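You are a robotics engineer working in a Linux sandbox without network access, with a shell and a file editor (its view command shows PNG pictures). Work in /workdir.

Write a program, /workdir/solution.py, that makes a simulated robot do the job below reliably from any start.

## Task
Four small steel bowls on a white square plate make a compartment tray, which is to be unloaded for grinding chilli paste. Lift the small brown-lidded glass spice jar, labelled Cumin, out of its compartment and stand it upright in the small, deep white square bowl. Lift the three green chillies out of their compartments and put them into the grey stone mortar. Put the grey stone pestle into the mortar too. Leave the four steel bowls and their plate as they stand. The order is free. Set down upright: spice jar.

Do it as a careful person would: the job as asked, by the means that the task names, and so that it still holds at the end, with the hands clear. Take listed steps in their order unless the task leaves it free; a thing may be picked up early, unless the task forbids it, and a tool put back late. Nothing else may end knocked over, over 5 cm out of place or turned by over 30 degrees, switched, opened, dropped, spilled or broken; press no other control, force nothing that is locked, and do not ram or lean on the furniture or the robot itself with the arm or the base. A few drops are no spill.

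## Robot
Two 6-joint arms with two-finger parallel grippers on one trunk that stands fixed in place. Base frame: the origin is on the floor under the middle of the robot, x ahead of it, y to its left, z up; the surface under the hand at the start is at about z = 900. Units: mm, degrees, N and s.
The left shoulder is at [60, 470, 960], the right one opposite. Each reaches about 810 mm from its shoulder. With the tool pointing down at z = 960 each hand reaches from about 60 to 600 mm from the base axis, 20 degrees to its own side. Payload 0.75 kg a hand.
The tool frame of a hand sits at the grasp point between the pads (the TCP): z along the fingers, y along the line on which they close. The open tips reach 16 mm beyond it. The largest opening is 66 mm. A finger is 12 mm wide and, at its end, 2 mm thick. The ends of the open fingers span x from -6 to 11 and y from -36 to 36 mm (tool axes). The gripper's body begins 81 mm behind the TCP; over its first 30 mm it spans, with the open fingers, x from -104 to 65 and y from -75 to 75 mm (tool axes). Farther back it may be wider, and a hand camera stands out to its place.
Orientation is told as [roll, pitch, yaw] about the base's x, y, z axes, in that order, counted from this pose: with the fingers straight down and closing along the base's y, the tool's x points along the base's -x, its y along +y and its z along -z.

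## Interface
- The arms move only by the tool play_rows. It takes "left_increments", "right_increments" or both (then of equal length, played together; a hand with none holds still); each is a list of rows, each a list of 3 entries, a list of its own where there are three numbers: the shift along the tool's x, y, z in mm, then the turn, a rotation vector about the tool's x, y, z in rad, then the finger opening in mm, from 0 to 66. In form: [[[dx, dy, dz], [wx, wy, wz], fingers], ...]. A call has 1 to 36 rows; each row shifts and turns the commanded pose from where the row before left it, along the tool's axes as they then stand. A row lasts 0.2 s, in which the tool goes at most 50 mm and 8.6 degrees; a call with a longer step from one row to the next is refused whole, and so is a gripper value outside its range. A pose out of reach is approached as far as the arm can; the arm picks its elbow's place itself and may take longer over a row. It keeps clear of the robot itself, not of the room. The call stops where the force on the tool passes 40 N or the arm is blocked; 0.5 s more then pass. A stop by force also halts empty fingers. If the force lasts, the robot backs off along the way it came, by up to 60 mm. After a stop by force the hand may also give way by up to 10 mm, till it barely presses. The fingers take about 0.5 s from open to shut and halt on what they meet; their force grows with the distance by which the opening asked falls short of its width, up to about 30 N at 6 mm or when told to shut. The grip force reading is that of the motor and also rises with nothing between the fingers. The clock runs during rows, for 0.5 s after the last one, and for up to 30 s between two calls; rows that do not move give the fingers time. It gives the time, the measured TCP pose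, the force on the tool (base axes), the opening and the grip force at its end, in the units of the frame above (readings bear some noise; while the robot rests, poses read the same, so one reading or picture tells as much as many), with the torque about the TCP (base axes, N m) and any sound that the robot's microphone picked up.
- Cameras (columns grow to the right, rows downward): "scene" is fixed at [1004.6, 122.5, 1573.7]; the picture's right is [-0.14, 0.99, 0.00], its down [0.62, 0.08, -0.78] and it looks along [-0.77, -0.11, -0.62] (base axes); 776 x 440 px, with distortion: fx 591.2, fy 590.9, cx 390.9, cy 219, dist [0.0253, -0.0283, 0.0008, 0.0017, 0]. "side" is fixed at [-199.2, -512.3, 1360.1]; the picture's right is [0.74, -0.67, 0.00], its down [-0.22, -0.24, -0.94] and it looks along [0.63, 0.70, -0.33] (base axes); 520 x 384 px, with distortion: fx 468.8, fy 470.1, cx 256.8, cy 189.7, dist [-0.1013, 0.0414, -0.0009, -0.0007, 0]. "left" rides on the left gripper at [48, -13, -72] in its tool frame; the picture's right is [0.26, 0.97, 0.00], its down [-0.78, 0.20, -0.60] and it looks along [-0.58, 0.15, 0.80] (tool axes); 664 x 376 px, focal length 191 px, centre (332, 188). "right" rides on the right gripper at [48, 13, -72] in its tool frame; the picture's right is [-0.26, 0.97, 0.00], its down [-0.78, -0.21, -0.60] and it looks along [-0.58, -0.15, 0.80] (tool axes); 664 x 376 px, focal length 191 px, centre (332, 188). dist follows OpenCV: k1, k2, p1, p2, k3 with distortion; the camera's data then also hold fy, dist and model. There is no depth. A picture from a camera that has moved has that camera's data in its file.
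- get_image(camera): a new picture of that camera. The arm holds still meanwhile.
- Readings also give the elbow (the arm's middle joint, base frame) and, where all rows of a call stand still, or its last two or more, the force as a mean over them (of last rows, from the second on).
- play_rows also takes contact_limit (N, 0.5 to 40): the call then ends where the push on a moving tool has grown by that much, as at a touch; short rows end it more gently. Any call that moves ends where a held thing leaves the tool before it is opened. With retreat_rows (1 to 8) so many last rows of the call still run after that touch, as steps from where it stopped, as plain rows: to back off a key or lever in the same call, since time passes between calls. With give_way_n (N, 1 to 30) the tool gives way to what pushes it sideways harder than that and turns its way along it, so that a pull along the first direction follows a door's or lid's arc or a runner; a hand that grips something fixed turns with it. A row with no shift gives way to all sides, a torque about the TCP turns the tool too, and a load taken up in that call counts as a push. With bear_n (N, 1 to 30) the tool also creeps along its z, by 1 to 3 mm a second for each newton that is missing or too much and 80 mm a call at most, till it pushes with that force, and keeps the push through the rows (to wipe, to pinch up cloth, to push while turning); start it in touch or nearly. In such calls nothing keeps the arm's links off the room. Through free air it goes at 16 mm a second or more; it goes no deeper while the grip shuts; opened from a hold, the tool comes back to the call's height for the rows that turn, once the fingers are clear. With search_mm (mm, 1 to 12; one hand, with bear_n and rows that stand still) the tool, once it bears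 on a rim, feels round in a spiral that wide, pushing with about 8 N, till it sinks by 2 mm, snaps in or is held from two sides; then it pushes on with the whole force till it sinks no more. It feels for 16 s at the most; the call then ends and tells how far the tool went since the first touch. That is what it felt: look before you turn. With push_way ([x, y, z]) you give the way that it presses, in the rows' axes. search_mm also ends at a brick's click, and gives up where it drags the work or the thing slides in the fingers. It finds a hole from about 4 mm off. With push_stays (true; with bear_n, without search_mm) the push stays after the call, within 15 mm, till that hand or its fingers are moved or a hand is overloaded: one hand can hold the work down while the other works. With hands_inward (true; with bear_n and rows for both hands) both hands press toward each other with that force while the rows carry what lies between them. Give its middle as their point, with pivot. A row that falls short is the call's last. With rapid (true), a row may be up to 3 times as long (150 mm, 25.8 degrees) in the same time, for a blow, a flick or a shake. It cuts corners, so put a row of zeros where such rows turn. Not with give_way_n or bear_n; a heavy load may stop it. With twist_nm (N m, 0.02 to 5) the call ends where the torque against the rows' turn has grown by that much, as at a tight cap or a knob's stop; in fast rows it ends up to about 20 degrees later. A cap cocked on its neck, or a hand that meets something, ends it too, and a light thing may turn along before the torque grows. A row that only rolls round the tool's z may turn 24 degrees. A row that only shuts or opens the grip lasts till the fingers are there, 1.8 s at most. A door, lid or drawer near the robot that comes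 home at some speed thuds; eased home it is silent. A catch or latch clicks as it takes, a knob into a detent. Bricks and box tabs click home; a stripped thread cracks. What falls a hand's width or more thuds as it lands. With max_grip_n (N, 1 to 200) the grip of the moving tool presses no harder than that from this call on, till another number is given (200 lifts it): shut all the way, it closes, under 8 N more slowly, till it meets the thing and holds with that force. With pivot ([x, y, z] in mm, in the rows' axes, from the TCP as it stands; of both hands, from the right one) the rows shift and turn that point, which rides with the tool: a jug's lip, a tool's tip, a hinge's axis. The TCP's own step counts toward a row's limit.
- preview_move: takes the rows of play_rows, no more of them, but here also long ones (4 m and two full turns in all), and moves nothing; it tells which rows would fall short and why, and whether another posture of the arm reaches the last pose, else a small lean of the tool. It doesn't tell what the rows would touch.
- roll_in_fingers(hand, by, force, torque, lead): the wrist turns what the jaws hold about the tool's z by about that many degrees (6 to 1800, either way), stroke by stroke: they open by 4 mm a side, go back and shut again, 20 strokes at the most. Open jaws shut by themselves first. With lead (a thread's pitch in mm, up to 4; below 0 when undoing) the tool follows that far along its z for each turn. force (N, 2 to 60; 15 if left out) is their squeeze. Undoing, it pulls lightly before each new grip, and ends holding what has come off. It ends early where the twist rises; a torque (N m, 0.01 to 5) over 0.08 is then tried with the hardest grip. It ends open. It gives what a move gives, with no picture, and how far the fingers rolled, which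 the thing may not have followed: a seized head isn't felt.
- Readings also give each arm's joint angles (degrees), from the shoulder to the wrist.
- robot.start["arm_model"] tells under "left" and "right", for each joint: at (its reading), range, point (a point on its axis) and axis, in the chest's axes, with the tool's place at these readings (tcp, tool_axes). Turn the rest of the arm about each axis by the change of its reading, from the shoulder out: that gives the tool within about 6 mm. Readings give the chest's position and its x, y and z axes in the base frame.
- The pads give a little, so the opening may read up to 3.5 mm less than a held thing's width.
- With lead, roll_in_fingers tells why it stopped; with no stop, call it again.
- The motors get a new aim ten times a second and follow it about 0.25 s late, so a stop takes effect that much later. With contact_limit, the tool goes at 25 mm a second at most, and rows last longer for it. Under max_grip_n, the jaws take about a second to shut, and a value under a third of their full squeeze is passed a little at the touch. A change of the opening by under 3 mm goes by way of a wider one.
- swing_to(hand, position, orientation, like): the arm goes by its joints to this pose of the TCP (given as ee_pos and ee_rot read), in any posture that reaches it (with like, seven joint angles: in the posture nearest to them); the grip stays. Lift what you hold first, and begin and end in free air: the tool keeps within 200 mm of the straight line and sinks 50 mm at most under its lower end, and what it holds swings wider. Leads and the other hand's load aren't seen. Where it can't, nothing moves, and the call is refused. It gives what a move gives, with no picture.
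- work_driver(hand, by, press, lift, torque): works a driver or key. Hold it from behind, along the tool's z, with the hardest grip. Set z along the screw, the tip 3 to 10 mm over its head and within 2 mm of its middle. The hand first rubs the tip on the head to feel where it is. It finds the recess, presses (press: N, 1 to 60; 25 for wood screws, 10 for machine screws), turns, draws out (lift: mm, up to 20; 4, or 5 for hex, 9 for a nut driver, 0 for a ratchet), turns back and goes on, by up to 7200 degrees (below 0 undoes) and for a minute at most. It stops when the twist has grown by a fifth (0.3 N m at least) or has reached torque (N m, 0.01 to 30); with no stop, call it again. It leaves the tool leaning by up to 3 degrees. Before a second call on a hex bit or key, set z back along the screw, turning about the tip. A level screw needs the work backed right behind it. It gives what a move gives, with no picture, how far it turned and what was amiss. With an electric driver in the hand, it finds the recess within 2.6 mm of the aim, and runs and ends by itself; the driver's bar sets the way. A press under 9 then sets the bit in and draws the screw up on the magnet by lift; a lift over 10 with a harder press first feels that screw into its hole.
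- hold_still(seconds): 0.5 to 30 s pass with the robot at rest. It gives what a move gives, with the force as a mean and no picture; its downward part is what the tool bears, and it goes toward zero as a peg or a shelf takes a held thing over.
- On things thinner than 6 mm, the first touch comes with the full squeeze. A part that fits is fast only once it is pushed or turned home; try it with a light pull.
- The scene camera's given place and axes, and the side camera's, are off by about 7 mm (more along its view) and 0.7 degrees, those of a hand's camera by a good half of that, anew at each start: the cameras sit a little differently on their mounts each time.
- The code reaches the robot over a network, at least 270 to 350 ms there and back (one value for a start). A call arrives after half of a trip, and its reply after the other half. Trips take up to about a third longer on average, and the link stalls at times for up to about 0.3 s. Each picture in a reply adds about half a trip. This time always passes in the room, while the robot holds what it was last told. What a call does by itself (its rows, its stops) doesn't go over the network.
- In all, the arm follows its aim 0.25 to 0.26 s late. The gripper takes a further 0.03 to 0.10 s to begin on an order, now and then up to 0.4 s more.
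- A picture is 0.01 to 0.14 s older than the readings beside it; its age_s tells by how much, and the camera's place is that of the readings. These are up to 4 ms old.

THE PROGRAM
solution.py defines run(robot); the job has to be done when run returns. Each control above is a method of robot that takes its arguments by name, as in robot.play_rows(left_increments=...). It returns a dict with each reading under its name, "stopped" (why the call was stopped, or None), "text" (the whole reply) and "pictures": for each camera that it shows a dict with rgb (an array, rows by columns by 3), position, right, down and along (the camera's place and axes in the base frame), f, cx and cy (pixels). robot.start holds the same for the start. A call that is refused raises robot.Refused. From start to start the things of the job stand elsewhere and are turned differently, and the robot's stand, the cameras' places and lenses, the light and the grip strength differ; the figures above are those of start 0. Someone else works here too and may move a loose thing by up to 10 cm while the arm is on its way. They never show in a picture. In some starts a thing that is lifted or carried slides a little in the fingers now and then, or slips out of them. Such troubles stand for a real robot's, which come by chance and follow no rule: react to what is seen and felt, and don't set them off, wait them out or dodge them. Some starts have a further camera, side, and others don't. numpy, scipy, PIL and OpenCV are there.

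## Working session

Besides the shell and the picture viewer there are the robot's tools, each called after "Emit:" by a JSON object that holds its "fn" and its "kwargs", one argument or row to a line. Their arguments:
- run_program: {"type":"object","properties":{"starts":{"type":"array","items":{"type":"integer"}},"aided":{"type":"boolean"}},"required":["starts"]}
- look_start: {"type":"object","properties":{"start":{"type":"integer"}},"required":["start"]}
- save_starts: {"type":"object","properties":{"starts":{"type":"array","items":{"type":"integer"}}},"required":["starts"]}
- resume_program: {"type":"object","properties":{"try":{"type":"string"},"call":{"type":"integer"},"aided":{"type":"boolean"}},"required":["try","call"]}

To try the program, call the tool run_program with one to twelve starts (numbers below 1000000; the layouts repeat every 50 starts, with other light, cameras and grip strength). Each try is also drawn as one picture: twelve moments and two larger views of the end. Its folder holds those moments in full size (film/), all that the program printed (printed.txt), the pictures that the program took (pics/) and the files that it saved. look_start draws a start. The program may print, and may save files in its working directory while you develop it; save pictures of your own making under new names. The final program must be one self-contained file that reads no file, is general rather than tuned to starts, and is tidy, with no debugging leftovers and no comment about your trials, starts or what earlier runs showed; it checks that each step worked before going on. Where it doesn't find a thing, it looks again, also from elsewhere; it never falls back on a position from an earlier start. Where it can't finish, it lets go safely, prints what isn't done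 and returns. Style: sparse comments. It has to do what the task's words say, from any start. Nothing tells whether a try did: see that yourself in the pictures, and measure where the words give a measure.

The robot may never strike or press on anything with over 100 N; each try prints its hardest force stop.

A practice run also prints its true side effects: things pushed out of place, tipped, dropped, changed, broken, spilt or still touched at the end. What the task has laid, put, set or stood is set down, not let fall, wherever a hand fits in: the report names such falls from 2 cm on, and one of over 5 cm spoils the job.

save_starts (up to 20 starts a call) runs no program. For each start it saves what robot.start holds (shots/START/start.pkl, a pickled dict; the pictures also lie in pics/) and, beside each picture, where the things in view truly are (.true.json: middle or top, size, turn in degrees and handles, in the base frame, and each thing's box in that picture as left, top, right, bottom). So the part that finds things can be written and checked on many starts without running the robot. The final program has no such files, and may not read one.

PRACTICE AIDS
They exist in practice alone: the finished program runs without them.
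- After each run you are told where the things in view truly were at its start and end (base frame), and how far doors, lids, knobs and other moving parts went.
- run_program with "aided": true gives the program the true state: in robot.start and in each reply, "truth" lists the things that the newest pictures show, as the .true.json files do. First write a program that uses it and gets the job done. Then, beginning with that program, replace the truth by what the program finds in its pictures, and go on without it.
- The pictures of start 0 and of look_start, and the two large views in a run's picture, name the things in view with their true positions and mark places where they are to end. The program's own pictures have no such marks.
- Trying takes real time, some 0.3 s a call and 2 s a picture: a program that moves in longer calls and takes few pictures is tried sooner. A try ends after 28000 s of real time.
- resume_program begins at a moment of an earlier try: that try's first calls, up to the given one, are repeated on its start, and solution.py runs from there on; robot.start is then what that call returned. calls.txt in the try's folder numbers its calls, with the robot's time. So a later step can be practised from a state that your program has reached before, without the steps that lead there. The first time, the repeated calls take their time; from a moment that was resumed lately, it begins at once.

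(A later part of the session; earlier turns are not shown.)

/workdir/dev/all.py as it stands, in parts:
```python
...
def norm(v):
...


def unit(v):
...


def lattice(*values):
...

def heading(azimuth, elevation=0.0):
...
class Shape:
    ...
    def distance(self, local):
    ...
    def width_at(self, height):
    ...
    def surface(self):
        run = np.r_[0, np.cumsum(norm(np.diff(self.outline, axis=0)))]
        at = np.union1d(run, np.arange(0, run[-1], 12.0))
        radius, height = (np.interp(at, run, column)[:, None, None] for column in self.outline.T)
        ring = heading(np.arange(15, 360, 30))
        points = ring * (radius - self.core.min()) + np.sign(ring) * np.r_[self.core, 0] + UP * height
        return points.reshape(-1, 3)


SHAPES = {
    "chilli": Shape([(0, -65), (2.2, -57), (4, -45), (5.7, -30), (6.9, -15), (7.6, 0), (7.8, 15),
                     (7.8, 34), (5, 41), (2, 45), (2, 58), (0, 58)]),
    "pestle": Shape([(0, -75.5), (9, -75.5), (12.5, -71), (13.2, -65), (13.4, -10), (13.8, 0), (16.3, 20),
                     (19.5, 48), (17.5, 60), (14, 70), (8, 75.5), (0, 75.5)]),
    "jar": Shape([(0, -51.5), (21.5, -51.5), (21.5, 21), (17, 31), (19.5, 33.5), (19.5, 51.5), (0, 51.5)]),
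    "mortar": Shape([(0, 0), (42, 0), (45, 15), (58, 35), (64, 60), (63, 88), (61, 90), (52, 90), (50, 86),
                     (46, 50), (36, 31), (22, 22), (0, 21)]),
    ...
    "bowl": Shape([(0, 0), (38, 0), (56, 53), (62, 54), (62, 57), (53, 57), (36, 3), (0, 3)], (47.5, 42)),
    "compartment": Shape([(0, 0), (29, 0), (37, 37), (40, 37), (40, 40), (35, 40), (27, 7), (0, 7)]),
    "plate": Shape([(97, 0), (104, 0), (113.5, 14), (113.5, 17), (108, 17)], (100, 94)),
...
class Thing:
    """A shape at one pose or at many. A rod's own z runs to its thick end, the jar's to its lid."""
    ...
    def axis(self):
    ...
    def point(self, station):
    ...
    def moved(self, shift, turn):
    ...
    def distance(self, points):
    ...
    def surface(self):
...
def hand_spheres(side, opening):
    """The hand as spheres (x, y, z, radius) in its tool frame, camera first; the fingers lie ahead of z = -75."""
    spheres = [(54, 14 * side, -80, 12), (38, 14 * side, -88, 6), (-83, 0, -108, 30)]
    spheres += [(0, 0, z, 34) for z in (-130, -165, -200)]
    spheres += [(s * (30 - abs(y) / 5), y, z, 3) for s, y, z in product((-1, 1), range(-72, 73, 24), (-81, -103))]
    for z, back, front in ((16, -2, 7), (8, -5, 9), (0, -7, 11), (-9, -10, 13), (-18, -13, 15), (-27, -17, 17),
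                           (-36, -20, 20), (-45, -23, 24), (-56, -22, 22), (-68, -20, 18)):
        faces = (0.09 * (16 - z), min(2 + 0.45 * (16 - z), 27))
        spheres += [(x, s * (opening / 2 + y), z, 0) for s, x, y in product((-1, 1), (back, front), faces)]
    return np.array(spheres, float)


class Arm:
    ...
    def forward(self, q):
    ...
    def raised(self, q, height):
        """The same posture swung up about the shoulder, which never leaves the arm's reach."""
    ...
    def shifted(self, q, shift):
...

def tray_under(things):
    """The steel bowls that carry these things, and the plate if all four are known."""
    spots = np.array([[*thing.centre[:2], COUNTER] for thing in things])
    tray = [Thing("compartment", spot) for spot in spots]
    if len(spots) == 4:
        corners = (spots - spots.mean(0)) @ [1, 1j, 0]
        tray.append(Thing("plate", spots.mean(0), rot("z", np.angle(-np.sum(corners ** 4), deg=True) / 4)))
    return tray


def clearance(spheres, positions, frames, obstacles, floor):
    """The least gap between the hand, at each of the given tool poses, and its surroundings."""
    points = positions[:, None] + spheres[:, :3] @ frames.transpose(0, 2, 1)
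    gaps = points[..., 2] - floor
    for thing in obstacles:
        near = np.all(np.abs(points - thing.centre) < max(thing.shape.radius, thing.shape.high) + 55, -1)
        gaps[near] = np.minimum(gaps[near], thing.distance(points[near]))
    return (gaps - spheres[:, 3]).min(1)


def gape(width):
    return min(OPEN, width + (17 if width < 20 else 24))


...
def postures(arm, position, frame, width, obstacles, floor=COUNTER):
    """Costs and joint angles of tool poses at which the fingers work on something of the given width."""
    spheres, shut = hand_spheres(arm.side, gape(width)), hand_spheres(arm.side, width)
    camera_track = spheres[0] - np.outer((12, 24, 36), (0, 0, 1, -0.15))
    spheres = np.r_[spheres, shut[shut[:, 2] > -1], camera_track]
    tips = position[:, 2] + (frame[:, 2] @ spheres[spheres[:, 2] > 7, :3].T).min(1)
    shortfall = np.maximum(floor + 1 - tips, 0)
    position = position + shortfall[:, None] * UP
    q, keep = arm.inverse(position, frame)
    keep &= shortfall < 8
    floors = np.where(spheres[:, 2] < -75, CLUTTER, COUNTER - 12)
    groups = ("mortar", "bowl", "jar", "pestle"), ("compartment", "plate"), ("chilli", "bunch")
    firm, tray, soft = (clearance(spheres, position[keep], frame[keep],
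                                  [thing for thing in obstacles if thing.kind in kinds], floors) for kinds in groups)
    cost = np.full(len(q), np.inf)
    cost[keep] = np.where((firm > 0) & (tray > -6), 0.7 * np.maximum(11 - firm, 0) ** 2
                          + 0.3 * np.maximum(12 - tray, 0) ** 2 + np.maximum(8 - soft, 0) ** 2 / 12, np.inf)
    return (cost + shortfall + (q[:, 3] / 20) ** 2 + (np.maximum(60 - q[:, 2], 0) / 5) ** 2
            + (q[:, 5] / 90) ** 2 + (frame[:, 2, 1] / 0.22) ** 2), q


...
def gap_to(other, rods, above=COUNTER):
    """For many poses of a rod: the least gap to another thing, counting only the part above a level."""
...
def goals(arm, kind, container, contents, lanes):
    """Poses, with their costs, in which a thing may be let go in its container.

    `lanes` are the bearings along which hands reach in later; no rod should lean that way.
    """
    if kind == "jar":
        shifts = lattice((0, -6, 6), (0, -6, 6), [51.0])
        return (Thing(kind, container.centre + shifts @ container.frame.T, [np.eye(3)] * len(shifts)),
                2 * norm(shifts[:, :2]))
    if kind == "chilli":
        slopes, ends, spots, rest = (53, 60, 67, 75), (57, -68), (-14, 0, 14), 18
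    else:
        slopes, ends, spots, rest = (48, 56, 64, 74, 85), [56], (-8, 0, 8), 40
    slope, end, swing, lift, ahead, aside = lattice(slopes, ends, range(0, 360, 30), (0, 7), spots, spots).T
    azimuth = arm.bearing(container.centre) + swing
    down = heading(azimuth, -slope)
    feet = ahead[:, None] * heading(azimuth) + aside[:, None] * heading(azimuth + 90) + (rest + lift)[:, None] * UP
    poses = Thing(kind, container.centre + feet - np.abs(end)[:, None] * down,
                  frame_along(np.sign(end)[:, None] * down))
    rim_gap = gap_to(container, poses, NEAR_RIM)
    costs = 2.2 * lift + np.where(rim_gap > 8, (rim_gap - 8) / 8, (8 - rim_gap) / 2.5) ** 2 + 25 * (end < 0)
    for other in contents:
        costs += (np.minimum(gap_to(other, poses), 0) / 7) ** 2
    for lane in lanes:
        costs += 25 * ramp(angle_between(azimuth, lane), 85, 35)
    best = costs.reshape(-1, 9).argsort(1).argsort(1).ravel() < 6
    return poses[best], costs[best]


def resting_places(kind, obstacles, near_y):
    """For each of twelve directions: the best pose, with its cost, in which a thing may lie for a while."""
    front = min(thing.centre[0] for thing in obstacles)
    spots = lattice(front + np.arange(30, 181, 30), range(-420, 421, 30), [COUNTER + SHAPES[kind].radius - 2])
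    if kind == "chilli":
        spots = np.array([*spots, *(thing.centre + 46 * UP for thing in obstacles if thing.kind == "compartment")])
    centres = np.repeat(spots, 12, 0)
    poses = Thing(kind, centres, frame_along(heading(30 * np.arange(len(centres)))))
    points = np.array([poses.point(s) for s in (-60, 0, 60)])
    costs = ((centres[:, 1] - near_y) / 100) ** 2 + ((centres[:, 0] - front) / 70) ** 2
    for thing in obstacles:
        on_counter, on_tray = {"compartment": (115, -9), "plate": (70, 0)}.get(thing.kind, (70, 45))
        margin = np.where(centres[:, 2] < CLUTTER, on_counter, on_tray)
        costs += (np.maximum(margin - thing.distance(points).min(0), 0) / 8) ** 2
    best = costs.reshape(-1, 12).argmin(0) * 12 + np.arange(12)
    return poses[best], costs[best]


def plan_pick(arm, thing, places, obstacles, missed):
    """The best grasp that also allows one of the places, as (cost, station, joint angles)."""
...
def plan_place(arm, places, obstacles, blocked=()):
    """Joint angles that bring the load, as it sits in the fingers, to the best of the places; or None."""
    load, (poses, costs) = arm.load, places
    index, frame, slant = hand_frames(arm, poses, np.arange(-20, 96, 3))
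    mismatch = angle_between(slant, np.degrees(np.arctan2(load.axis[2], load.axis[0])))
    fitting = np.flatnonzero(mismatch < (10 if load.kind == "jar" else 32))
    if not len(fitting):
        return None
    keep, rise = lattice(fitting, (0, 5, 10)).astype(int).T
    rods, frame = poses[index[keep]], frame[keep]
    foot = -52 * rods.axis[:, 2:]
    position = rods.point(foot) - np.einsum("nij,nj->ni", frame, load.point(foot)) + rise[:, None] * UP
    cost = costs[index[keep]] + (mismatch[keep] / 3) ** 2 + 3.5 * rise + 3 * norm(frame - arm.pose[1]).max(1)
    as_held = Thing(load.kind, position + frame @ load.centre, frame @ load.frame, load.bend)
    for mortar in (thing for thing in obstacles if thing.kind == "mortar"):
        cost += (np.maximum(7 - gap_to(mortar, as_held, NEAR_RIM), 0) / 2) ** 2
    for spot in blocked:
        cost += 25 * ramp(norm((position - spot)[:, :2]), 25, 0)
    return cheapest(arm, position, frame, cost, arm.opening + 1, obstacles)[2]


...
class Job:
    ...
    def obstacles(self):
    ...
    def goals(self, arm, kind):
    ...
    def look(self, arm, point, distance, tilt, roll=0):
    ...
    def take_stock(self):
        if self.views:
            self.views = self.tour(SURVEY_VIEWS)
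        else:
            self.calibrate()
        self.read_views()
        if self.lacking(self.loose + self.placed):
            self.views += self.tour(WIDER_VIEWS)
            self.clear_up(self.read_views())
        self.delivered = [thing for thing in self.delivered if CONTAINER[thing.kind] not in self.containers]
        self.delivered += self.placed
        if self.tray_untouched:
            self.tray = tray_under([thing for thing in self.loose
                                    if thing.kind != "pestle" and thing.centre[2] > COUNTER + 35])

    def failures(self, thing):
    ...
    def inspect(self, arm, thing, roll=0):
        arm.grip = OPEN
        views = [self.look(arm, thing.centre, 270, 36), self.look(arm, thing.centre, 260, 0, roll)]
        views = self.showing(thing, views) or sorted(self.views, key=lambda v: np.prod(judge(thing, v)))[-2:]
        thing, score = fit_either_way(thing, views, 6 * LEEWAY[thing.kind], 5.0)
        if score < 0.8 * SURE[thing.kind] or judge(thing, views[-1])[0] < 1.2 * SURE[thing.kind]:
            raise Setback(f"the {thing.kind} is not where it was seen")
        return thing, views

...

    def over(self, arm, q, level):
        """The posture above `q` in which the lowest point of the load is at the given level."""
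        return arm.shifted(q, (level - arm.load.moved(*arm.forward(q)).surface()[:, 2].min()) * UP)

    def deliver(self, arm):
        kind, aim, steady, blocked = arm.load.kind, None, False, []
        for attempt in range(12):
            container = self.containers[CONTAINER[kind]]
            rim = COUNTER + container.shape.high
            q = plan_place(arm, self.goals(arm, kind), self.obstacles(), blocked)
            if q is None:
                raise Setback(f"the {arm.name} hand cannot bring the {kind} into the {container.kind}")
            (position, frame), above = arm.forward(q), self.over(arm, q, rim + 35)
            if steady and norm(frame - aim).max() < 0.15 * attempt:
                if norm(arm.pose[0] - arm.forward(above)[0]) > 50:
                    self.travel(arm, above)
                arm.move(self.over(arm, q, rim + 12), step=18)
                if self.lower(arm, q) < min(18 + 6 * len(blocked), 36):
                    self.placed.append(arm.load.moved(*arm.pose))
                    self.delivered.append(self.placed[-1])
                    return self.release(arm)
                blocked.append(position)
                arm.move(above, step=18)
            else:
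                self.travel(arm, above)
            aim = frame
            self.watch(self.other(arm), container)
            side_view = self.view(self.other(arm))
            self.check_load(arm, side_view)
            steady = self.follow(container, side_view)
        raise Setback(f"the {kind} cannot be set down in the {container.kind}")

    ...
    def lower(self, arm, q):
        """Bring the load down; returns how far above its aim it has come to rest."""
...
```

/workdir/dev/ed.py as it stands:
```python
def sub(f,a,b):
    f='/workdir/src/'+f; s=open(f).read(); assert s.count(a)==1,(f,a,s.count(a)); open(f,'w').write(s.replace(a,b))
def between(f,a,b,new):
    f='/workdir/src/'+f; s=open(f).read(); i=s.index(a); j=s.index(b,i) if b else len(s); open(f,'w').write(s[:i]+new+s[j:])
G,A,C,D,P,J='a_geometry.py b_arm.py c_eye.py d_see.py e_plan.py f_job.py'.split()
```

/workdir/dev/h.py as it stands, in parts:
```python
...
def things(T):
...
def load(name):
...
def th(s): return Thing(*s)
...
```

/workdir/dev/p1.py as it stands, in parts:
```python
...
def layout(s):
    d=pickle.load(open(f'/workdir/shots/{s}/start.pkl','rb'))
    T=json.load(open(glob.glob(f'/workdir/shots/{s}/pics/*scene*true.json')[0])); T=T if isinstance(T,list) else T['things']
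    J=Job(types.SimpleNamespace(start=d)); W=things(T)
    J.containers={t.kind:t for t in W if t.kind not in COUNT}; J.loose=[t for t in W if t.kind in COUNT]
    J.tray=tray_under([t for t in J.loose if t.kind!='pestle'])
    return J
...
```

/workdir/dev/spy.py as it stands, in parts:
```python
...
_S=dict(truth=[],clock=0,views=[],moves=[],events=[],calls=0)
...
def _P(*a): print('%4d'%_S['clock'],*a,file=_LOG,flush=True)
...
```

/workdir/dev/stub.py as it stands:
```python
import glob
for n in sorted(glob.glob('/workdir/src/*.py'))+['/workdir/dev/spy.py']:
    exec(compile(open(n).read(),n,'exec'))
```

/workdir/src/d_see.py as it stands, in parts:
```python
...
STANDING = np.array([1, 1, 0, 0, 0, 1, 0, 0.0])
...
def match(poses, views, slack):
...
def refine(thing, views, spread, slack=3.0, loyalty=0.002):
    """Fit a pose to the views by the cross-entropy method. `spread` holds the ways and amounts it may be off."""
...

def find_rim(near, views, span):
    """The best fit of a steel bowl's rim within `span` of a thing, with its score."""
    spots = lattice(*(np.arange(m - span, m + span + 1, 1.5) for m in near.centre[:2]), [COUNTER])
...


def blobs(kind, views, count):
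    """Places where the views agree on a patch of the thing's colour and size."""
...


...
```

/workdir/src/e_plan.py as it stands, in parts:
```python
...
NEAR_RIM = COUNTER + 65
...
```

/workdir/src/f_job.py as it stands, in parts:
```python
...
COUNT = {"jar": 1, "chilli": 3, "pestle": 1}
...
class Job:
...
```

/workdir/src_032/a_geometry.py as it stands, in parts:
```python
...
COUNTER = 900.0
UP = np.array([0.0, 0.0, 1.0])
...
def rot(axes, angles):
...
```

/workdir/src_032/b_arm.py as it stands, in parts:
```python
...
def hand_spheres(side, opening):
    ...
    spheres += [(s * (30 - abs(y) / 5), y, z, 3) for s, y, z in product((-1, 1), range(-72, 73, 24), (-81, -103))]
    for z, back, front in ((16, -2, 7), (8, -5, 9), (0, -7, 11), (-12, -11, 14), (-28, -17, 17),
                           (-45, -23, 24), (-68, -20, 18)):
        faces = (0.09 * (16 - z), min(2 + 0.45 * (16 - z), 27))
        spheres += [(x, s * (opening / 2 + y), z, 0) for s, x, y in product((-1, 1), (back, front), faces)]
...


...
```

```bash
cd /workdir/dev && export OMP_NUM_THREADS=1 OPENBLAS_NUM_THREADS=1 && python3 - <<'E'
from ed import *
sub(A,'''    for z, back, front in ((16, -2, 7), (8, -5, 9), (0, -7, 11), (-9, -10, 13), (-18, -13, 15), (-27, -17, 17),
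                           (-36, -20, 20), (-45, -23, 24), (-56, -22, 22), (-68, -20, 18)):
''','''    for z, back, front in ((16, -2, 7), (8, -5, 9), (0, -7, 11), (-12, -11, 14), (-28, -17, 17),
                           (-45, -23, 24), (-68, -20, 18)):
''')
sub(G,'''        return points.reshape(-1, 3)

''','''        return points.reshape(-1, 3)

    @cached_property
    def rim(self):
        spokes = self.radius * heading(np.arange(0, 360, 6))
        hubs = np.clip(spokes, -np.r_[self.core, 0], np.r_[self.core, 0])
        return np.concatenate([hubs + (radius - self.core.min()) * unit(spokes - hubs) + height * UP
                               for radius, height in self.outline if height == self.high])

''')
sub(G,'''(37, 37), (40, 37), (40, 40), (35, 40)''','''(37, 37), (39, 37), (39, 40), (35.5, 40)''')
between(D,'def find_rim(','def blobs(','''def locate_rim(dish, views, span):
    """Move the model of a steel bowl to where its rim is seen, within `span` of where it was."""
    spots = dish.centre + lattice(*[np.arange(-span, span + 1, 1.5)] * 2, [0])
    scores = match(Thing(dish.kind, spots, [dish.frame] * len(spots)), views, 0.0)
    if scores.max() > 0.37:
        dish.centre = spots[scores.argmax()]


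''')
between(P,'def tray_under(','def clearance(','''def tray_under(things, views):
    """The steel bowls that carry these things, and the plate if all four are known."""
    tray = [Thing("compartment", [*thing.centre[:2], COUNTER]) for thing in things]
    for dish in tray:
        locate_rim(dish, views, 21)
    if len(tray) == 4:
        spots = np.array([dish.centre for dish in tray])
        corners = (spots - spots.mean(0)) @ [1, 1j, 0]
        tray.append(Thing("plate", spots.mean(0), rot("z", np.angle(-np.sum(corners ** 4), deg=True) / 4)))
    return tray


''')
sub(P,'''def gape(width):''','''def rim_clearance(opening, positions, frames, dishes):
    """The least gap between thin rims and the space that the fingers sweep as they close."""
    gaps = np.full(len(positions), 50.0)
    for dish in dishes:
        near = dish.distance(positions) < 70
        rim = dish.centre + dish.shape.rim @ dish.frame.T
        x, y, z = ((rim - positions[near, None]) @ frames[near]).T
        sides = z - 16, 0.91 * (np.abs(y) - opening / 2 - 9 + 0.45 * z), 0.95 * (np.abs(x - 2) - 9 + 0.3 * z), -75 - z
        gaps[near] = np.minimum(gaps[near], np.max(sides, 0).min(0))
    return gaps


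def gape(width):''')
sub(P,'''width + (17 if width < 20 else 24)''','''width + (15 if width < 20 else 24)''')
between(P,'''    cost = np.full(len(q), np.inf)
    cost[keep] = np.where((firm''','''    return (cost + shortfall''','''    dishes = [thing for thing in obstacles if thing.kind in ("bowl", "compartment", "plate")]
    rims = np.minimum(tray, rim_clearance(gape(width), position[keep], frame[keep], dishes))
    cost = np.full(len(q), np.inf)
    cost[keep] = np.where((firm > 0) & (rims > -7), 0.7 * lack(firm, 11) + 0.25 * lack(rims, 12) + 3 * lack(rims, 5)
                          + lack(soft, 8) / 12, np.inf)
''')
sub(P,'''(np.maximum(60 - q[:, 2], 0) / 5) ** 2''','''lack(q[:, 2], 60) / 25''')
sub(P,'''def gape(width):''','''def lack(value, wanted):
    return np.maximum(wanted - value, 0) ** 2


def gape(width):''')
sub(P,'''costs += (np.minimum(gap_to(other, poses), 0) / 7) ** 2''','''costs += lack(gap_to(other, poses), 0) / 49''')
sub(P,'''costs += (np.maximum(margin - thing.distance(points).min(0), 0) / 8) ** 2''','''costs += lack(thing.distance(points).min(0), margin) / 64''')
sub(P,'''cost += (np.maximum(7 - gap_to(mortar, as_held, NEAR_RIM), 0) / 2) ** 2''','''cost += lack(gap_to(mortar, as_held, NEAR_RIM), 7) / 4''')
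sub(P,'''range(0, 360, 30), (0, 7), spots''','''range(0, 360, 30), (0, 7, 14), spots''')
sub(J,'''                                    if thing.kind != "pestle" and thing.centre[2] > COUNTER + 35])
''','''                                    if thing.kind != "pestle" and thing.centre[2] > COUNTER + 35], self.views)
        else:
            for dish in self.tray[:4]:
                locate_rim(dish, self.views, 33)
''')
sub(J,'''        views = [self.look(arm, thing.centre, 270, 36), self.look(arm, thing.centre, 260, 0, roll)]
''','''        views = [self.look(arm, thing.centre, 270, 36), self.look(arm, thing.centre, 260, 0, roll)]
        for dish in self.tray[:4]:
            if thing.kind == "chilli" and norm((dish.centre - thing.centre)[:2]) < 75:
                locate_rim(dish, views, 15)
''')
E
sed -i "s/if t.kind!='pestle'\])/if t.kind!='pestle'],[])/" p1.py
cat > p2.py <<'E'
from h import *
np.set_printoptions(precision=0)
for n in sys.argv[1:]:
    A,E,V,L=load(n); J=Job(types.SimpleNamespace(start=L['start'])); J.arms=[A['right'],A['left']]
    st=[e for e in L['events'] if e['name']=='stock'][0]; SV=[V[i] for i in st['views']]
    T={(t['name'],tuple(np.round(np.array(t['centre'])/30+.37))):t for v in SV for t in v.truth}; W=things(T.values())
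    J.containers={t.kind:refine(t,SV,4*STANDING)[0] for t in W if t.kind not in COUNT}
    J.tray=tray_under([t for t in W if t.kind in('jar','chilli')],SV)
    J.placed=[Thing('jar',J.containers['bowl'].centre+[0,0,54])]
    I={}
    for e in L['events']:
        if e['name']=='inspect' and e['thing'][0]=='chilli' and e['clock']<380: I[int(np.argmin([norm(b.centre-e['out'][1]) for b in J.tray[:4]]))]=e
    J.loose=[th(e['out']) for e in I.values()]+[t for t in W if t.kind=='pestle']; out=n[9:]+' %d'%norm((J.containers['mortar'].centre-J.arms[0].shoulder)[:2]); t0=time.process_time()
    for k,e in I.items():
        t=J.loose.pop(0); obs=J.obstacles(); locate_rim(J.tray[k],[V[i] for i in e['views']],15)
        c,s,q,a=min([(*plan_pick(a,t,J.goals(a,t.kind),obs,[]),a) for a in J.arms],key=lambda p:p[0])
        if q is None: out+=' |NONE'; continue
        p,f=a.forward(q); a.load=t.moved(-f.T@p,f.T); w=t.shape.width_at(s); a.opening=w-1; r=plan_place(a,J.goals(a,t.kind),obs)
        u=a.load.moved(*a.forward(r)); J.placed.append(u)
        out+=' |%d%s c%d s%d gap%.1f r%d %ssl%d foot%d'%(k,a.name[0].upper(),c,s,rim_clearance(gape(w),p[None],f[None],J.tray)[0],np.degrees(np.arcsin(f[2,1])),'T' if u.axis[2]>0 else '',np.degrees(np.arcsin(abs(u.axis[2]))),min(u.point(-65)[2],u.point(58)[2])-921)
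    print(out,'%.0fs'%(time.process_time()-t0),flush=True)
E
cat > P2 <<'E'
export OMP_NUM_THREADS=1 OPENBLAS_NUM_THREADS=1; cd /workdir/dev
(python3 p2.py 035_start21 035_start71 035_start121 031_start250 031_start256 031_start258 031_start259 031_start260 031_start266 028_start210 >o1.txt 2>&1 & python3 p2.py 025_start151 025_start160 025_start164 025_start165 025_start166 025_start167 028_start209 028_start213 028_start217 028_start216 > o2.txt 2>&1; wait); cat o1.txt o2.txt
E
bash P2
```

```text
21 759 |3R c88 s19 gap4.7 r3 Tsl75 foot6 |2R c80 s-20 gap4.6 r-29 sl76 foot20 |1R c46 s-20 gap8.4 r-10 sl82 foot10 13s
71 758 |3R c75 s-20 gap7.5 r-20 sl69 foot9 |2R c93 s-20 gap2.9 r-29 sl75 foot20 |1R c45 s-20 gap8.9 r-10 sl81 foot10 12s
121 758 |3R c85 s19 gap3.7 r12 Tsl77 foot6 |2R c77 s-20 gap4.2 r-32 sl71 foot20 |1R c44 s-20 gap8.7 r-13 sl83 foot10 10s
250 746 |3R c50 s-20 gap6.9 r-15 sl62 foot9 |2R c80 s-10 gap5.6 r-24 sl73 foot20 |1R c51 s-20 gap4.8 r-9 sl78 foot10 13s
256 702 |3R c29 s-10 gap10.1 r-7 sl70 foot1 |2R c62 s-10 gap5.1 r-14 sl66 foot10 |1R c35 s-20 gap7.6 r-5 sl86 foot-4 12s
258 706 |3R c34 s-10 gap9.4 r-16 sl69 foot2 |2R c46 s-20 gap4.7 r-25 sl69 foot10 |1R c29 s-20 gap8.4 r-4 sl75 foot2 9s
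259 735 |3R c54 s-10 gap11.8 r-11 sl64 foot8 |2R c56 s-20 gap5.5 r-19 sl70 foot20 |1R c38 s-20 gap9.9 r-1 sl80 foot-4 13s
260 747 |3R c62 s-20 gap8.6 r-18 sl71 foot9 |2R c62 s-20 gap5.4 r-28 sl72 foot20 |1R c40 s-20 gap9.5 r-13 sl81 foot10 16s
266 767 |3R c63 s-20 gap7.5 r-18 sl70 foot9 |2R c113 s19 gap2.9 r30 Tsl72 foot14 |1R c40 s-20 gap9.6 r-13 sl81 foot10 12s
210 749 |3R c54 s-20 gap8.4 r-19 sl64 foot9 |2R c96 s-20 gap3.6 r-25 sl62 foot21 |1R c40 s-20 gap10.3 r-13 sl83 foot10 15s
151 693 |3R c19 s-20 gap6.6 r-7 sl64 foot-5 |2R c51 s-10 gap5.7 r-18 sl64 foot16 |1R c32 s-20 gap6.4 r-5 sl69 foot-5 9s
160 749 |3R c48 s-20 gap8.4 r-15 sl63 foot9 |2R c73 s-20 gap4.2 r-25 sl64 foot15 |1R c39 s-20 gap11.4 r-6 sl81 foot10 13s
164 674 |3R c12 s-10 gap9.5 r-10 sl67 foot-4 |2R c51 s5 gap7.5 r12 Tsl65 foot1 |1R c28 s-10 gap8.5 r-2 sl56 foot-5 7s
165 706 |3R c30 s-20 gap4.8 r-8 sl62 foot1 |2R c67 s-10 gap4.1 r-14 sl63 foot3 |1R c44 s-20 gap4.2 r-5 sl73 foot2 8s
166 767 |3R c64 s-20 gap6.9 r-18 sl74 foot14 |2R c128 s5 gap3.5 r15 Tsl75 foot13 |1R c52 s-20 gap9.5 r-13 sl83 foot9 13s
167 749 |3R c47 s-20 gap8.5 r-4 sl68 foot8 |2R c116 s-10 gap3.7 r-31 sl72 foot20 |1R c39 s-20 gap9.3 r-2 sl81 foot10 14s
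209 733 |3R c54 s-10 gap11.8 r-14 sl69 foot9 |2R c60 s-20 gap4.2 r-22 sl66 foot9 |1R c39 s-20 gap9.7 r-5 sl86 foot-4 11s
213 732 |3R c52 s-10 gap10.9 r-8 sl65 foot8 |2R c68 s19 gap4.5 r22 Tsl71 foot6 |1L c32 s-20 gap6.8 r19 sl73 foot-4 15s
217 746 |3R c52 s-20 gap7.2 r-11 sl64 foot8 |2R c88 s-10 gap4.4 r-24 sl73 foot20 |1R c46 s-20 gap6.1 r-5 sl80 foot10 15s
216 768 |3R c67 s-20 gap7.9 r-21 sl76 foot9 |2R c90 s5 gap5.5 r-2 Tsl76 foot13 7s
```

```bash
cd /workdir && cp dev/stub.py solution.py && cat >> dev/spy.py <<'E'
_lr=locate_rim
def locate_rim(d,views,span):
    c=d.centre; _lr(d,views,span); T=[u for u in _S.get('bowls',[])]
    if T: _P('    rim',span,d.centre[:2].round(),'by',(d.centre-c)[:2],'err',min((d.centre[:2]-u[:2] for u in T),key=norm).round())
E
```

```text
(no output)
```

Emit:
{"fn": "run_program", "kwargs": {
  "starts": [171,316,310,300,309,323],
  "aided": true
}}

```text
start 171: the program ran to its end; ended at 515 s after 208 calls; force stops 0; side effects: chilli was let fall 2 cm into its place; chilli was let fall 3 cm into its place; picture: runs/037_start171/film.png
truly, at the start (base frame, mm): spice jar middle [503.0, -123.0, 957.0], turned -90.0 degrees; square bowl middle [431.0, 48.0, 929.0], turned 124.0 degrees; chilli middle [503.0, -217.0, 949.0], turned -90.0 degrees; mortar middle [609.0, 53.0, 945.0], turned 79.0 degrees; chilli middle [597.0, -123.0, 949.0], turned -90.0 degrees; chilli middle [597.0, -217.0, 949.0], turned -90.0 degrees; pestle middle [510.0, 249.0, 919.0], turned -28.0 degrees; socket switch middle [632.0, -730.0, 1109.0], turned to 8.0 degrees (shut -8.0, open 8.0); door middle [-125.0, -780.0, 999.0], turned to 0.0 degrees (shut 0.0, open 100.0)
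truly, at the end (base frame, mm): spice jar middle [429.0, 48.0, 953.0], turned -74.0 degrees; square bowl middle [431.0, 48.0, 929.0], turned 124.0 degrees; chilli middle [586.0, 20.0, 984.0], turned 57.0 degrees; mortar middle [609.0, 53.0, 945.0], turned 79.0 degrees; chilli middle [612.0, 78.0, 967.0], turned -161.0 degrees; chilli middle [643.0, 41.0, 972.0], turned -132.0 degrees; pestle middle [636.0, 71.0, 991.0], turned -133.0 degrees; socket switch middle [632.0, -730.0, 1109.0], turned to 8.0 degrees (shut -8.0, open 8.0); small steel bowl middle [503.0, -217.0, 921.0], turned -90.0 degrees; peeled garlic clove middle [660.0, -479.0, 908.0]; garlic bowl middle [670.0, -480.0, 912.0], turned -90.0 degrees; peeled garlic clove middle [680.0, -481.0, 908.0]; small steel bowl middle [597.0, -217.0, 921.0], turned -90.0 degrees; mixer plug middle [710.0, -723.0, 1110.0], turned 180.0 degrees; square plate middle [550.0, -170.0, 908.0], turned -90.0 degrees
truly, parts that move: socket switch turns from -8 (shut) to 8 (open) degrees: 8 at the start, 8 to 8 on the way, 8 at the end; door turns from 0 (shut) to 100 (open) degrees: 0 at the start, 0 to 0 on the way, 0 at the end; top left counter unit drawer slides from 0 (shut) to 475 (open) mm: 0 at the start, 0 to 0 on the way, 0 at the end

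start 316: the program ran to its end; ended at 511 s after 205 calls; force stops 0; side effects: none; picture: runs/037_start316/film.png
truly, at the start (base frame, mm): spice jar middle [453.0, -73.0, 957.0], turned -90.0 degrees; square bowl middle [376.0, 117.0, 929.0], turned 82.0 degrees; chilli middle [453.0, -167.0, 949.0], turned -90.0 degrees; mortar middle [553.0, 117.0, 945.0], turned 111.0 degrees; chilli middle [547.0, -73.0, 949.0], turned -90.0 degrees; chilli middle [547.0, -167.0, 949.0], turned -90.0 degrees; pestle middle [463.0, 314.0, 919.0], turned -141.0 degrees; lid middle [453.0, -73.0, 1001.0], turned -90.0 degrees; small steel bowl middle [453.0, -73.0, 921.0], turned -90.0 degrees; small steel bowl middle [453.0, -167.0, 921.0], turned -90.0 degrees; square plate middle [500.0, -120.0, 908.0], turned -90.0 degrees; small steel bowl middle [547.0, -73.0, 921.0], turned -90.0 degrees; small steel bowl middle [547.0, -167.0, 921.0], turned -90.0 degrees
truly, at the end (base frame, mm): spice jar middle [382.0, 110.0, 953.0], turned -84.0 degrees; square bowl middle [376.0, 117.0, 929.0], turned 82.0 degrees; chilli middle [532.0, 82.0, 984.0], turned 53.0 degrees; mortar middle [553.0, 117.0, 945.0], turned 111.0 degrees; chilli middle [556.0, 145.0, 968.0], turned -163.0 degrees; chilli middle [562.0, 79.0, 984.0], turned -64.0 degrees; pestle middle [563.0, 120.0, 999.0], turned 147.0 degrees; socket switch middle [582.0, -680.0, 1109.0], turned to 8.0 degrees (shut -8.0, open 8.0); mixer plug middle [660.0, -673.0, 1110.0], turned 180.0 degrees; peeled garlic clove middle [610.0, -429.0, 908.0]; garlic bowl middle [620.0, -430.0, 912.0], turned -90.0 degrees; peeled garlic clove middle [630.0, -431.0, 908.0]; lid middle [382.0, 110.0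, 997.0], turned -84.0 degrees; small steel bowl middle [453.0, -167.0, 921.0], turned -90.0 degrees; chilli paste bowl middle [635.0, 297.0, 918.0], turned -90.0 degrees; measuring jug middle [700.0, 635.0, 972.0], turned -110.0 degrees
truly, parts that move: socket switch turns from -8 (shut) to 8 (open) degrees: 8 at the start, 8 to 8 on the way, 8 at the end; top right counter unit drawer slides from 0 (shut) to 475 (open) mm: 0 at the start, 0 to 0 on the way, 0 at the end; top left counter unit drawer slides from 0 (shut) to 475 (open) mm: 0 at the start, 0 to 0 on the way, 0 at the end

start 310: the program ran to its end; ended at 510 s after 208 calls; force stops 0; side effects: chilli was let fall 4 cm into its place; picture: runs/037_start310/film.png
truly, at the start (base frame, mm): spice jar middle [453.0, -73.0, 957.0], turned -90.0 degrees; square bowl middle [370.0, 92.0, 929.0], turned 21.0 degrees; chilli middle [453.0, -167.0, 949.0], turned -90.0 degrees; mortar middle [538.0, 105.0, 945.0], turned 90.0 degrees; chilli middle [547.0, -73.0, 949.0], turned -90.0 degrees; chilli middle [547.0, -167.0, 949.0], turned -90.0 degrees; pestle middle [441.0, 277.0, 919.0], turned -159.0 degrees; lid middle [453.0, -73.0, 1001.0], turned -90.0 degrees; small steel bowl middle [453.0, -167.0, 921.0], turned -90.0 degrees; small steel bowl middle [453.0, -73.0, 921.0], turned -90.0 degrees; square plate middle [500.0, -120.0, 908.0], turned -90.0 degrees; small steel bowl middle [547.0, -167.0, 921.0], turned -90.0 degrees; small steel bowl middle [547.0, -73.0, 921.0], turned -90.0 degrees
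truly, at the end (base frame, mm): spice jar middle [370.0, 94.0, 953.0], turned -86.0 degrees; square bowl middle [370.0, 92.0, 929.0], turned 21.0 degrees; chilli middle [524.0, 67.0, 984.0], turned 70.0 degrees; mortar middle [538.0, 105.0, 945.0], turned 90.0 degrees; chilli middle [533.0, 136.0, 972.0], turned -145.0 degrees; chilli middle [539.0, 120.0, 960.0], turned -145.0 degrees; pestle middle [513.0, 108.0, 983.0], turned -32.0 degrees; socket switch middle [582.0, -680.0, 1109.0], turned to 8.0 degrees (shut -8.0, open 8.0); mixer plug middle [660.0, -673.0, 1110.0], turned 180.0 degrees; peeled garlic clove middle [610.0, -429.0, 908.0]; garlic bowl middle [620.0, -430.0, 912.0], turned -90.0 degrees; peeled garlic clove middle [630.0, -431.0, 908.0]; small steel bowl middle [453.0, -167.0, 921.0], turned -90.0 degrees; lid middle [370.0, 94.0, 997.0], turned -86.0 degrees; chilli paste bowl middle [635.0, 297.0, 918.0], turned -90.0 degrees; small steel bowl middle [547.0, -167.0, 921.0], turned -91.0 degrees
truly, parts that move: socket switch turns from -8 (shut) to 8 (open) degrees: 8 at the start, 8 to 8 on the way, 8 at the end; top right counter unit drawer slides from 0 (shut) to 475 (open) mm: 0 at the start, 0 to 0 on the way, 0 at the end; top left counter unit drawer slides from 0 (shut) to 475 (open) mm: 0 at the start, 0 to 0 on the way, 0 at the end

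start 300: the program ran to its end; ended at 601 s after 244 calls; force stops 0; side effects: none; picture: runs/037_start300/film.png
truly, at the start (base frame, mm): spice jar middle [403.0, -73.0, 957.0], turned -90.0 degrees; square bowl middle [326.0, 71.0, 929.0], turned 1.0 degrees; chilli middle [403.0, -167.0, 949.0], turned -90.0 degrees; mortar middle [521.0, 117.0, 945.0], turned -89.0 degrees; chilli middle [497.0, -73.0, 949.0], turned -90.0 degrees; chilli middle [497.0, -167.0, 949.0], turned -90.0 degrees; pestle middle [371.0, 267.0, 919.0], turned 107.0 degrees; lid middle [403.0, -73.0, 1001.0], turned -90.0 degrees; small steel bowl middle [403.0, -73.0, 921.0], turned -90.0 degrees; small steel bowl middle [403.0, -167.0, 921.0], turned -90.0 degrees; square plate middle [450.0, -120.0, 908.0], turned -90.0 degrees; small steel bowl middle [497.0, -73.0, 921.0], turned -90.0 degrees; small steel bowl middle [497.0, -167.0, 921.0], turned -90.0 degrees; chilli paste bowl middle [585.0, 297.0, 918.0], turned -90.0 degrees
truly, at the end (base frame, mm): spice jar middle [323.0, 71.0, 953.0], turned -75.0 degrees; square bowl middle [326.0, 71.0, 929.0], turned 1.0 degrees; chilli middle [509.0, 88.0, 966.0], turned 129.0 degrees; mortar middle [521.0, 117.0, 945.0], turned -89.0 degrees; chilli middle [541.0, 97.0, 969.0], turned -157.0 degrees; chilli middle [540.0, 146.0, 971.0], turned 179.0 degrees; pestle middle [552.0, 123.0, 990.0], turned -172.0 degrees; socket switch middle [532.0, -680.0, 1109.0], turned to 8.0 degrees (shut -8.0, open 8.0); mixer plug middle [610.0, -673.0, 1110.0], turned 180.0 degrees; peeled garlic clove middle [560.0, -429.0, 908.0]; garlic bowl middle [570.0, -430.0, 912.0], turned -90.0 degrees; peeled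 garlic clove middle [580.0, -431.0, 908.0]; chilli paste bowl middle [585.0, 297.0, 918.0], turned -90.0 degrees; measuring jug middle [650.0, 635.0, 972.0], turned -110.0 degrees; small steel bowl middle [403.0, -167.0, 921.0], turned -90.0 degrees; square plate middle [646.0, 356.0, 908.0], turned -85.0 degrees
truly, parts that move: socket switch turns from -8 (shut) to 8 (open) degrees: 8 at the start, 8 to 8 on the way, 8 at the end; top right counter unit drawer slides from 0 (shut) to 475 (open) mm: 0 at the start, 0 to 0 on the way, 0 at the end; left counter cupboard door turns from 0 (shut) to 108 (open) degrees: 0 at the start, 0 to 0 on the way, 0 at the end
the pestle has moved

start 309: the program ran to its end; ended at 611 s after 247 calls; force stops 0; side effects: chilli was let fall 3 cm into its place; picture: runs/037_start309/film.png
truly, at the start (base frame, mm): spice jar middle [453.0, -123.0, 957.0], turned -90.0 degrees; square bowl middle [373.0, 87.0, 929.0], turned 172.0 degrees; chilli middle [453.0, -217.0, 949.0], turned -90.0 degrees; mortar middle [564.0, 64.0, 945.0], turned -110.0 degrees; chilli middle [547.0, -123.0, 949.0], turned -90.0 degrees; chilli middle [547.0, -217.0, 949.0], turned -90.0 degrees; pestle middle [417.0, 245.0, 919.0], turned 90.0 degrees; lid middle [453.0, -123.0, 1001.0], turned -90.0 degrees; small steel bowl middle [453.0, -123.0, 921.0], turned -90.0 degrees; small steel bowl middle [453.0, -217.0, 921.0], turned -90.0 degrees; square plate middle [500.0, -170.0, 908.0], turned -90.0 degrees; small steel bowl middle [547.0, -123.0, 921.0], turned -90.0 degrees; small steel bowl middle [547.0, -217.0, 921.0], turned -90.0 degrees
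truly, at the end (base frame, mm): spice jar middle [366.0, 90.0, 953.0], turned -72.0 degrees; square bowl middle [373.0, 87.0, 929.0], turned 172.0 degrees; chilli middle [547.0, 85.0, 965.0], turned -114.0 degrees; mortar middle [564.0, 64.0, 945.0], turned -110.0 degrees; chilli middle [574.0, 92.0, 968.0], turned -157.0 degrees; chilli middle [601.0, 82.0, 980.0], turned -120.0 degrees; pestle middle [545.0, 76.0, 980.0], turned -39.0 degrees; socket switch middle [582.0, -730.0, 1109.0], turned to 8.0 degrees (shut -8.0, open 8.0); peeled garlic clove middle [610.0, -479.0, 908.0]; small steel bowl middle [453.0, -217.0, 921.0], turned -90.0 degrees; garlic bowl middle [620.0, -480.0, 912.0], turned -90.0 degrees; peeled garlic clove middle [630.0, -481.0, 908.0]; mixer plug middle [660.0, -723.0, 1110.0], turned 180.0 degrees; small steel bowl middle [547.0, -217.0, 921.0], turned -91.0 degrees; measuring jug middle [700.0, 585.0, 972.0], turned -110.0 degrees; lid middle [366.0, 90.0, 997.0], turned -72.0 degrees
truly, parts that move: socket switch turns from -8 (shut) to 8 (open) degrees: 8 at the start, 8 to 8 on the way, 8 at the end; top left counter unit drawer slides from 0 (shut) to 475 (open) mm: 0 at the start, 0 to 0 on the way, 0 at the end; left counter cupboard door turns from 0 (shut) to 108 (open) degrees: 0 at the start, 0 to 0 on the way, 0 at the end
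the left arm stopped in row 9 (left hand): the held thing left the tool; the commanded pose is now the measured one

start 323: the program ran to its end; ended at 594 s after 248 calls; force stops 0; side effects: none; picture: runs/037_start323/film.png
truly, at the start (base frame, mm): spice jar middle [453.0, -173.0, 957.0], turned -90.0 degrees; square bowl middle [372.0, 22.0, 929.0], turned 111.0 degrees; chilli middle [453.0, -267.0, 949.0], turned -90.0 degrees; mortar middle [574.0, -2.0, 945.0], turned 4.0 degrees; chilli middle [547.0, -173.0, 949.0], turned -90.0 degrees; chilli middle [547.0, -267.0, 949.0], turned -90.0 degrees; pestle middle [464.0, 289.0, 919.0], turned 111.0 degrees; lid middle [453.0, -173.0, 1001.0], turned -90.0 degrees; small steel bowl middle [453.0, -173.0, 921.0], turned -90.0 degrees; small steel bowl middle [453.0, -267.0, 921.0], turned -90.0 degrees; square plate middle [500.0, -220.0, 908.0], turned -90.0 degrees; small steel bowl middle [547.0, -173.0, 921.0], turned -90.0 degrees; small steel bowl middle [547.0, -267.0, 921.0], turned -90.0 degrees
truly, at the end (base frame, mm): spice jar middle [374.0, 21.0, 953.0], turned -70.0 degrees; square bowl middle [372.0, 22.0, 929.0], turned 111.0 degrees; chilli middle [570.0, 21.0, 963.0], turned -141.0 degrees; mortar middle [574.0, -3.0, 945.0], turned 5.0 degrees; chilli middle [592.0, -43.0, 987.0], turned 134.0 degrees; chilli middle [599.0, 16.0, 970.0], turned 174.0 degrees; pestle middle [550.0, 12.0, 984.0], turned -48.0 degrees; small steel bowl middle [453.0, -267.0, 921.0], turned -90.0 degrees; peeled garlic clove middle [610.0, -529.0, 908.0]; small steel bowl middle [547.0, -267.0, 921.0], turned -90.0 degrees; garlic bowl middle [620.0, -530.0, 912.0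], turned -90.0 degrees; peeled garlic clove middle [630.0, -531.0, 908.0]; socket switch middle [582.0, -780.0, 1109.0], turned to 8.0 degrees (shut -8.0, open 8.0); square plate middle [500.0, -220.0, 908.0], turned -90.0 degrees; small steel bowl middle [453.0, -173.0, 921.0], turned -91.0 degrees; measuring jug middle [700.0, 535.0, 972.0], turned -110.0 degrees
truly, parts that move: top left counter unit drawer slides from 0 (shut) to 475 (open) mm: 0 at the start, 0 to 0 on the way, 0 at the end; socket switch turns from -8 (shut) to 8 (open) degrees: 8 at the start, 8 to 8 on the way, 8 at the end
the pestle has moved
```

```bash
cd /workdir; n=$(ls runs | tail -1 | cut -c1-3); dev/S $n; dev/R $n
```

```text
== 037_start171 5 picks, down: 6. 1.5 2.7 2.9 12.5 
s[-2 0 953]903 c[-23 -33 984]921 c[3 25 967]916 c[34 -12 972]917 p[27 18 991]914 
== 037_start300 6 picks, down: 5.2 1.1 0.4 1.7 4.1 
 413 MOVED pestle [ 19. -76. 0.] yaw 107.0 107.0 v60
 413 SETBACK the pestle has moved
s[-3 0 953]903 c[-12 -29 966]913 c[20 -20 969]916 c[19 29 971]914 p[31 6 990]913 
== 037_start309 6 picks, down: 8.1 3.4 -0. 8.3 1.4 
 415 REPLY stopped in row 9 (left hand): the held thing left the tool; the commanded pose is now the measured 
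 415 SETBACK the left arm stopped in row 9 (left hand): the held thing left the tool; the commanded pose is no
 434 MOVED pestle [ 6. -1. 0.] yaw 90.0 92.0 v62
s[-7 3 953]903 c[-17 21 965]914 c[10 28 968]916 c[37 18 980]920 p[-19 12 980]912 
== 037_start310 5 picks, down: 3.9 1.6 -0.5 3.8 1.2 
s[0 2 953]903 c[-14 -38 984]922 c[-5 31 972]915 c[1 15 960]912 p[-25 3 983]915 
== 037_start316 5 picks, down: 5.9 -0. 1.8 5.4 1.5 
s[6 -7 953]903 c[-21 -35 984]922 c[3 28 968]917 c[9 -38 984]921 p[10 3 999]923 
== 037_start323 6 picks, down: 4.7 5.2 6.9 2.5 32.5 14.3 
 384 MOVED pestle [ -2. -72. 0.] yaw 111.0 112.0 v60
 384 SETBACK the pestle has moved
s[2 -1 953]903 c[-4 24 963]913 c[18 -40 987]923 c[25 19 970]915 p[-24 15 984]915 
037_start171: L 1[-4 -5 -9] z941;Rc[15 12 -30];L 2[-3 3 -5] z939;Rc[14 7 -32];L 2[1 0 -7] z929;Rc[-5 -9 -7];L 12[4 5 8] z919;Rp[20 4 -7];
037_start300: L 1[-4 -10 0] z927;Rc[18 18 -17];L 0[-1 -4 -11] z919;Rc[7 3 -10];L 1[-5 -9 -3] z922;Rc[-5 -14 -5];L 4[-6 -6 -12] z930;Rp[20 -4 -20];
037_start309: L 3[-1 -7 -5] z934;Rc[9 10 -21];L 0[-1 -0 -6] z938;Rc[15 -8 -34];L 8[4 -1 -11] z933;Rc[-9 6 -29];Rp[0 0 0];L 1[-1 1 -9] z924;Rp[4 17 -24];
037_start310: L 1[0 -2 -9] z934;Rc[9 -2 -38];L 0[-4 3 -9] z930;Rc[5 7 -21];L 3[3 6 -13] z933;Rc[0 -4 -13];L 1[3 -2 -4] z922;Rp[-14 1 -15];
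037_start316: L 0[-4 0 -3] z932;Rc[0 -5 -10];L 1[-5 4 -6] z941;Rc[20 12 -33];L 5[-21 12 -11] z921;Rc[0 0 0];L 1[-7 3 -9] z929;Rp[0 0 -7];
037_start323: L 5[-3 -3 -4] z922;Rc[20 13 -10];L 6[-5 3 -9] z942;Rc[12 7 -27];L 2[-4 -5 -6] z921;Rc[-7 4 -18];L 32[5 -11 1] z945;L 14[7 -8 5] z927;Rp[1 -6 -12];
```

```bash
cd /workdir/dev && python3 - <<'E'
from ed import *
sub(J,'''                if self.lower(arm, q) < min(18 + 6 * len(blocked), 36):
''','''                spare = np.clip(self.foot_level(arm, q) - COUNTER - 15, 0, 13)  # the hand may settle on the rim
                if self.lower(arm, arm.raised(q, -spare)) - spare < min(15 + 6 * len(blocked), 33):
''')
sub(J,'''    def over(self, arm, q, level):
        """The posture above `q` in which the lowest point of the load is at the given level."""
        return arm.shifted(q, (level - arm.load.moved(*arm.forward(q)).surface()[:, 2].min()) * UP)
''','''    def foot_level(self, arm, q):
        return arm.load.moved(*arm.forward(q)).surface()[:, 2].min()

    def over(self, arm, q, level):
        """The posture above `q` in which the lowest point of the load is at the given level."""
        return arm.shifted(q, (level - self.foot_level(arm, q)) * UP)
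''')
E
grep -h "lowered" -B1 ../runs/03[157]*/log.txt | grep "g 4[0-9]" | sed -E 's/.*miss \[ *[^ ]+ +[^ ]+ +([^] ]+) *\].*/\1/' | tr '\n' ' '
```

```text
6. 7.6 5.6 4.6 10. 6.2 6.9 6. 5.2 8.1 3.9 5.9 4.7 
```

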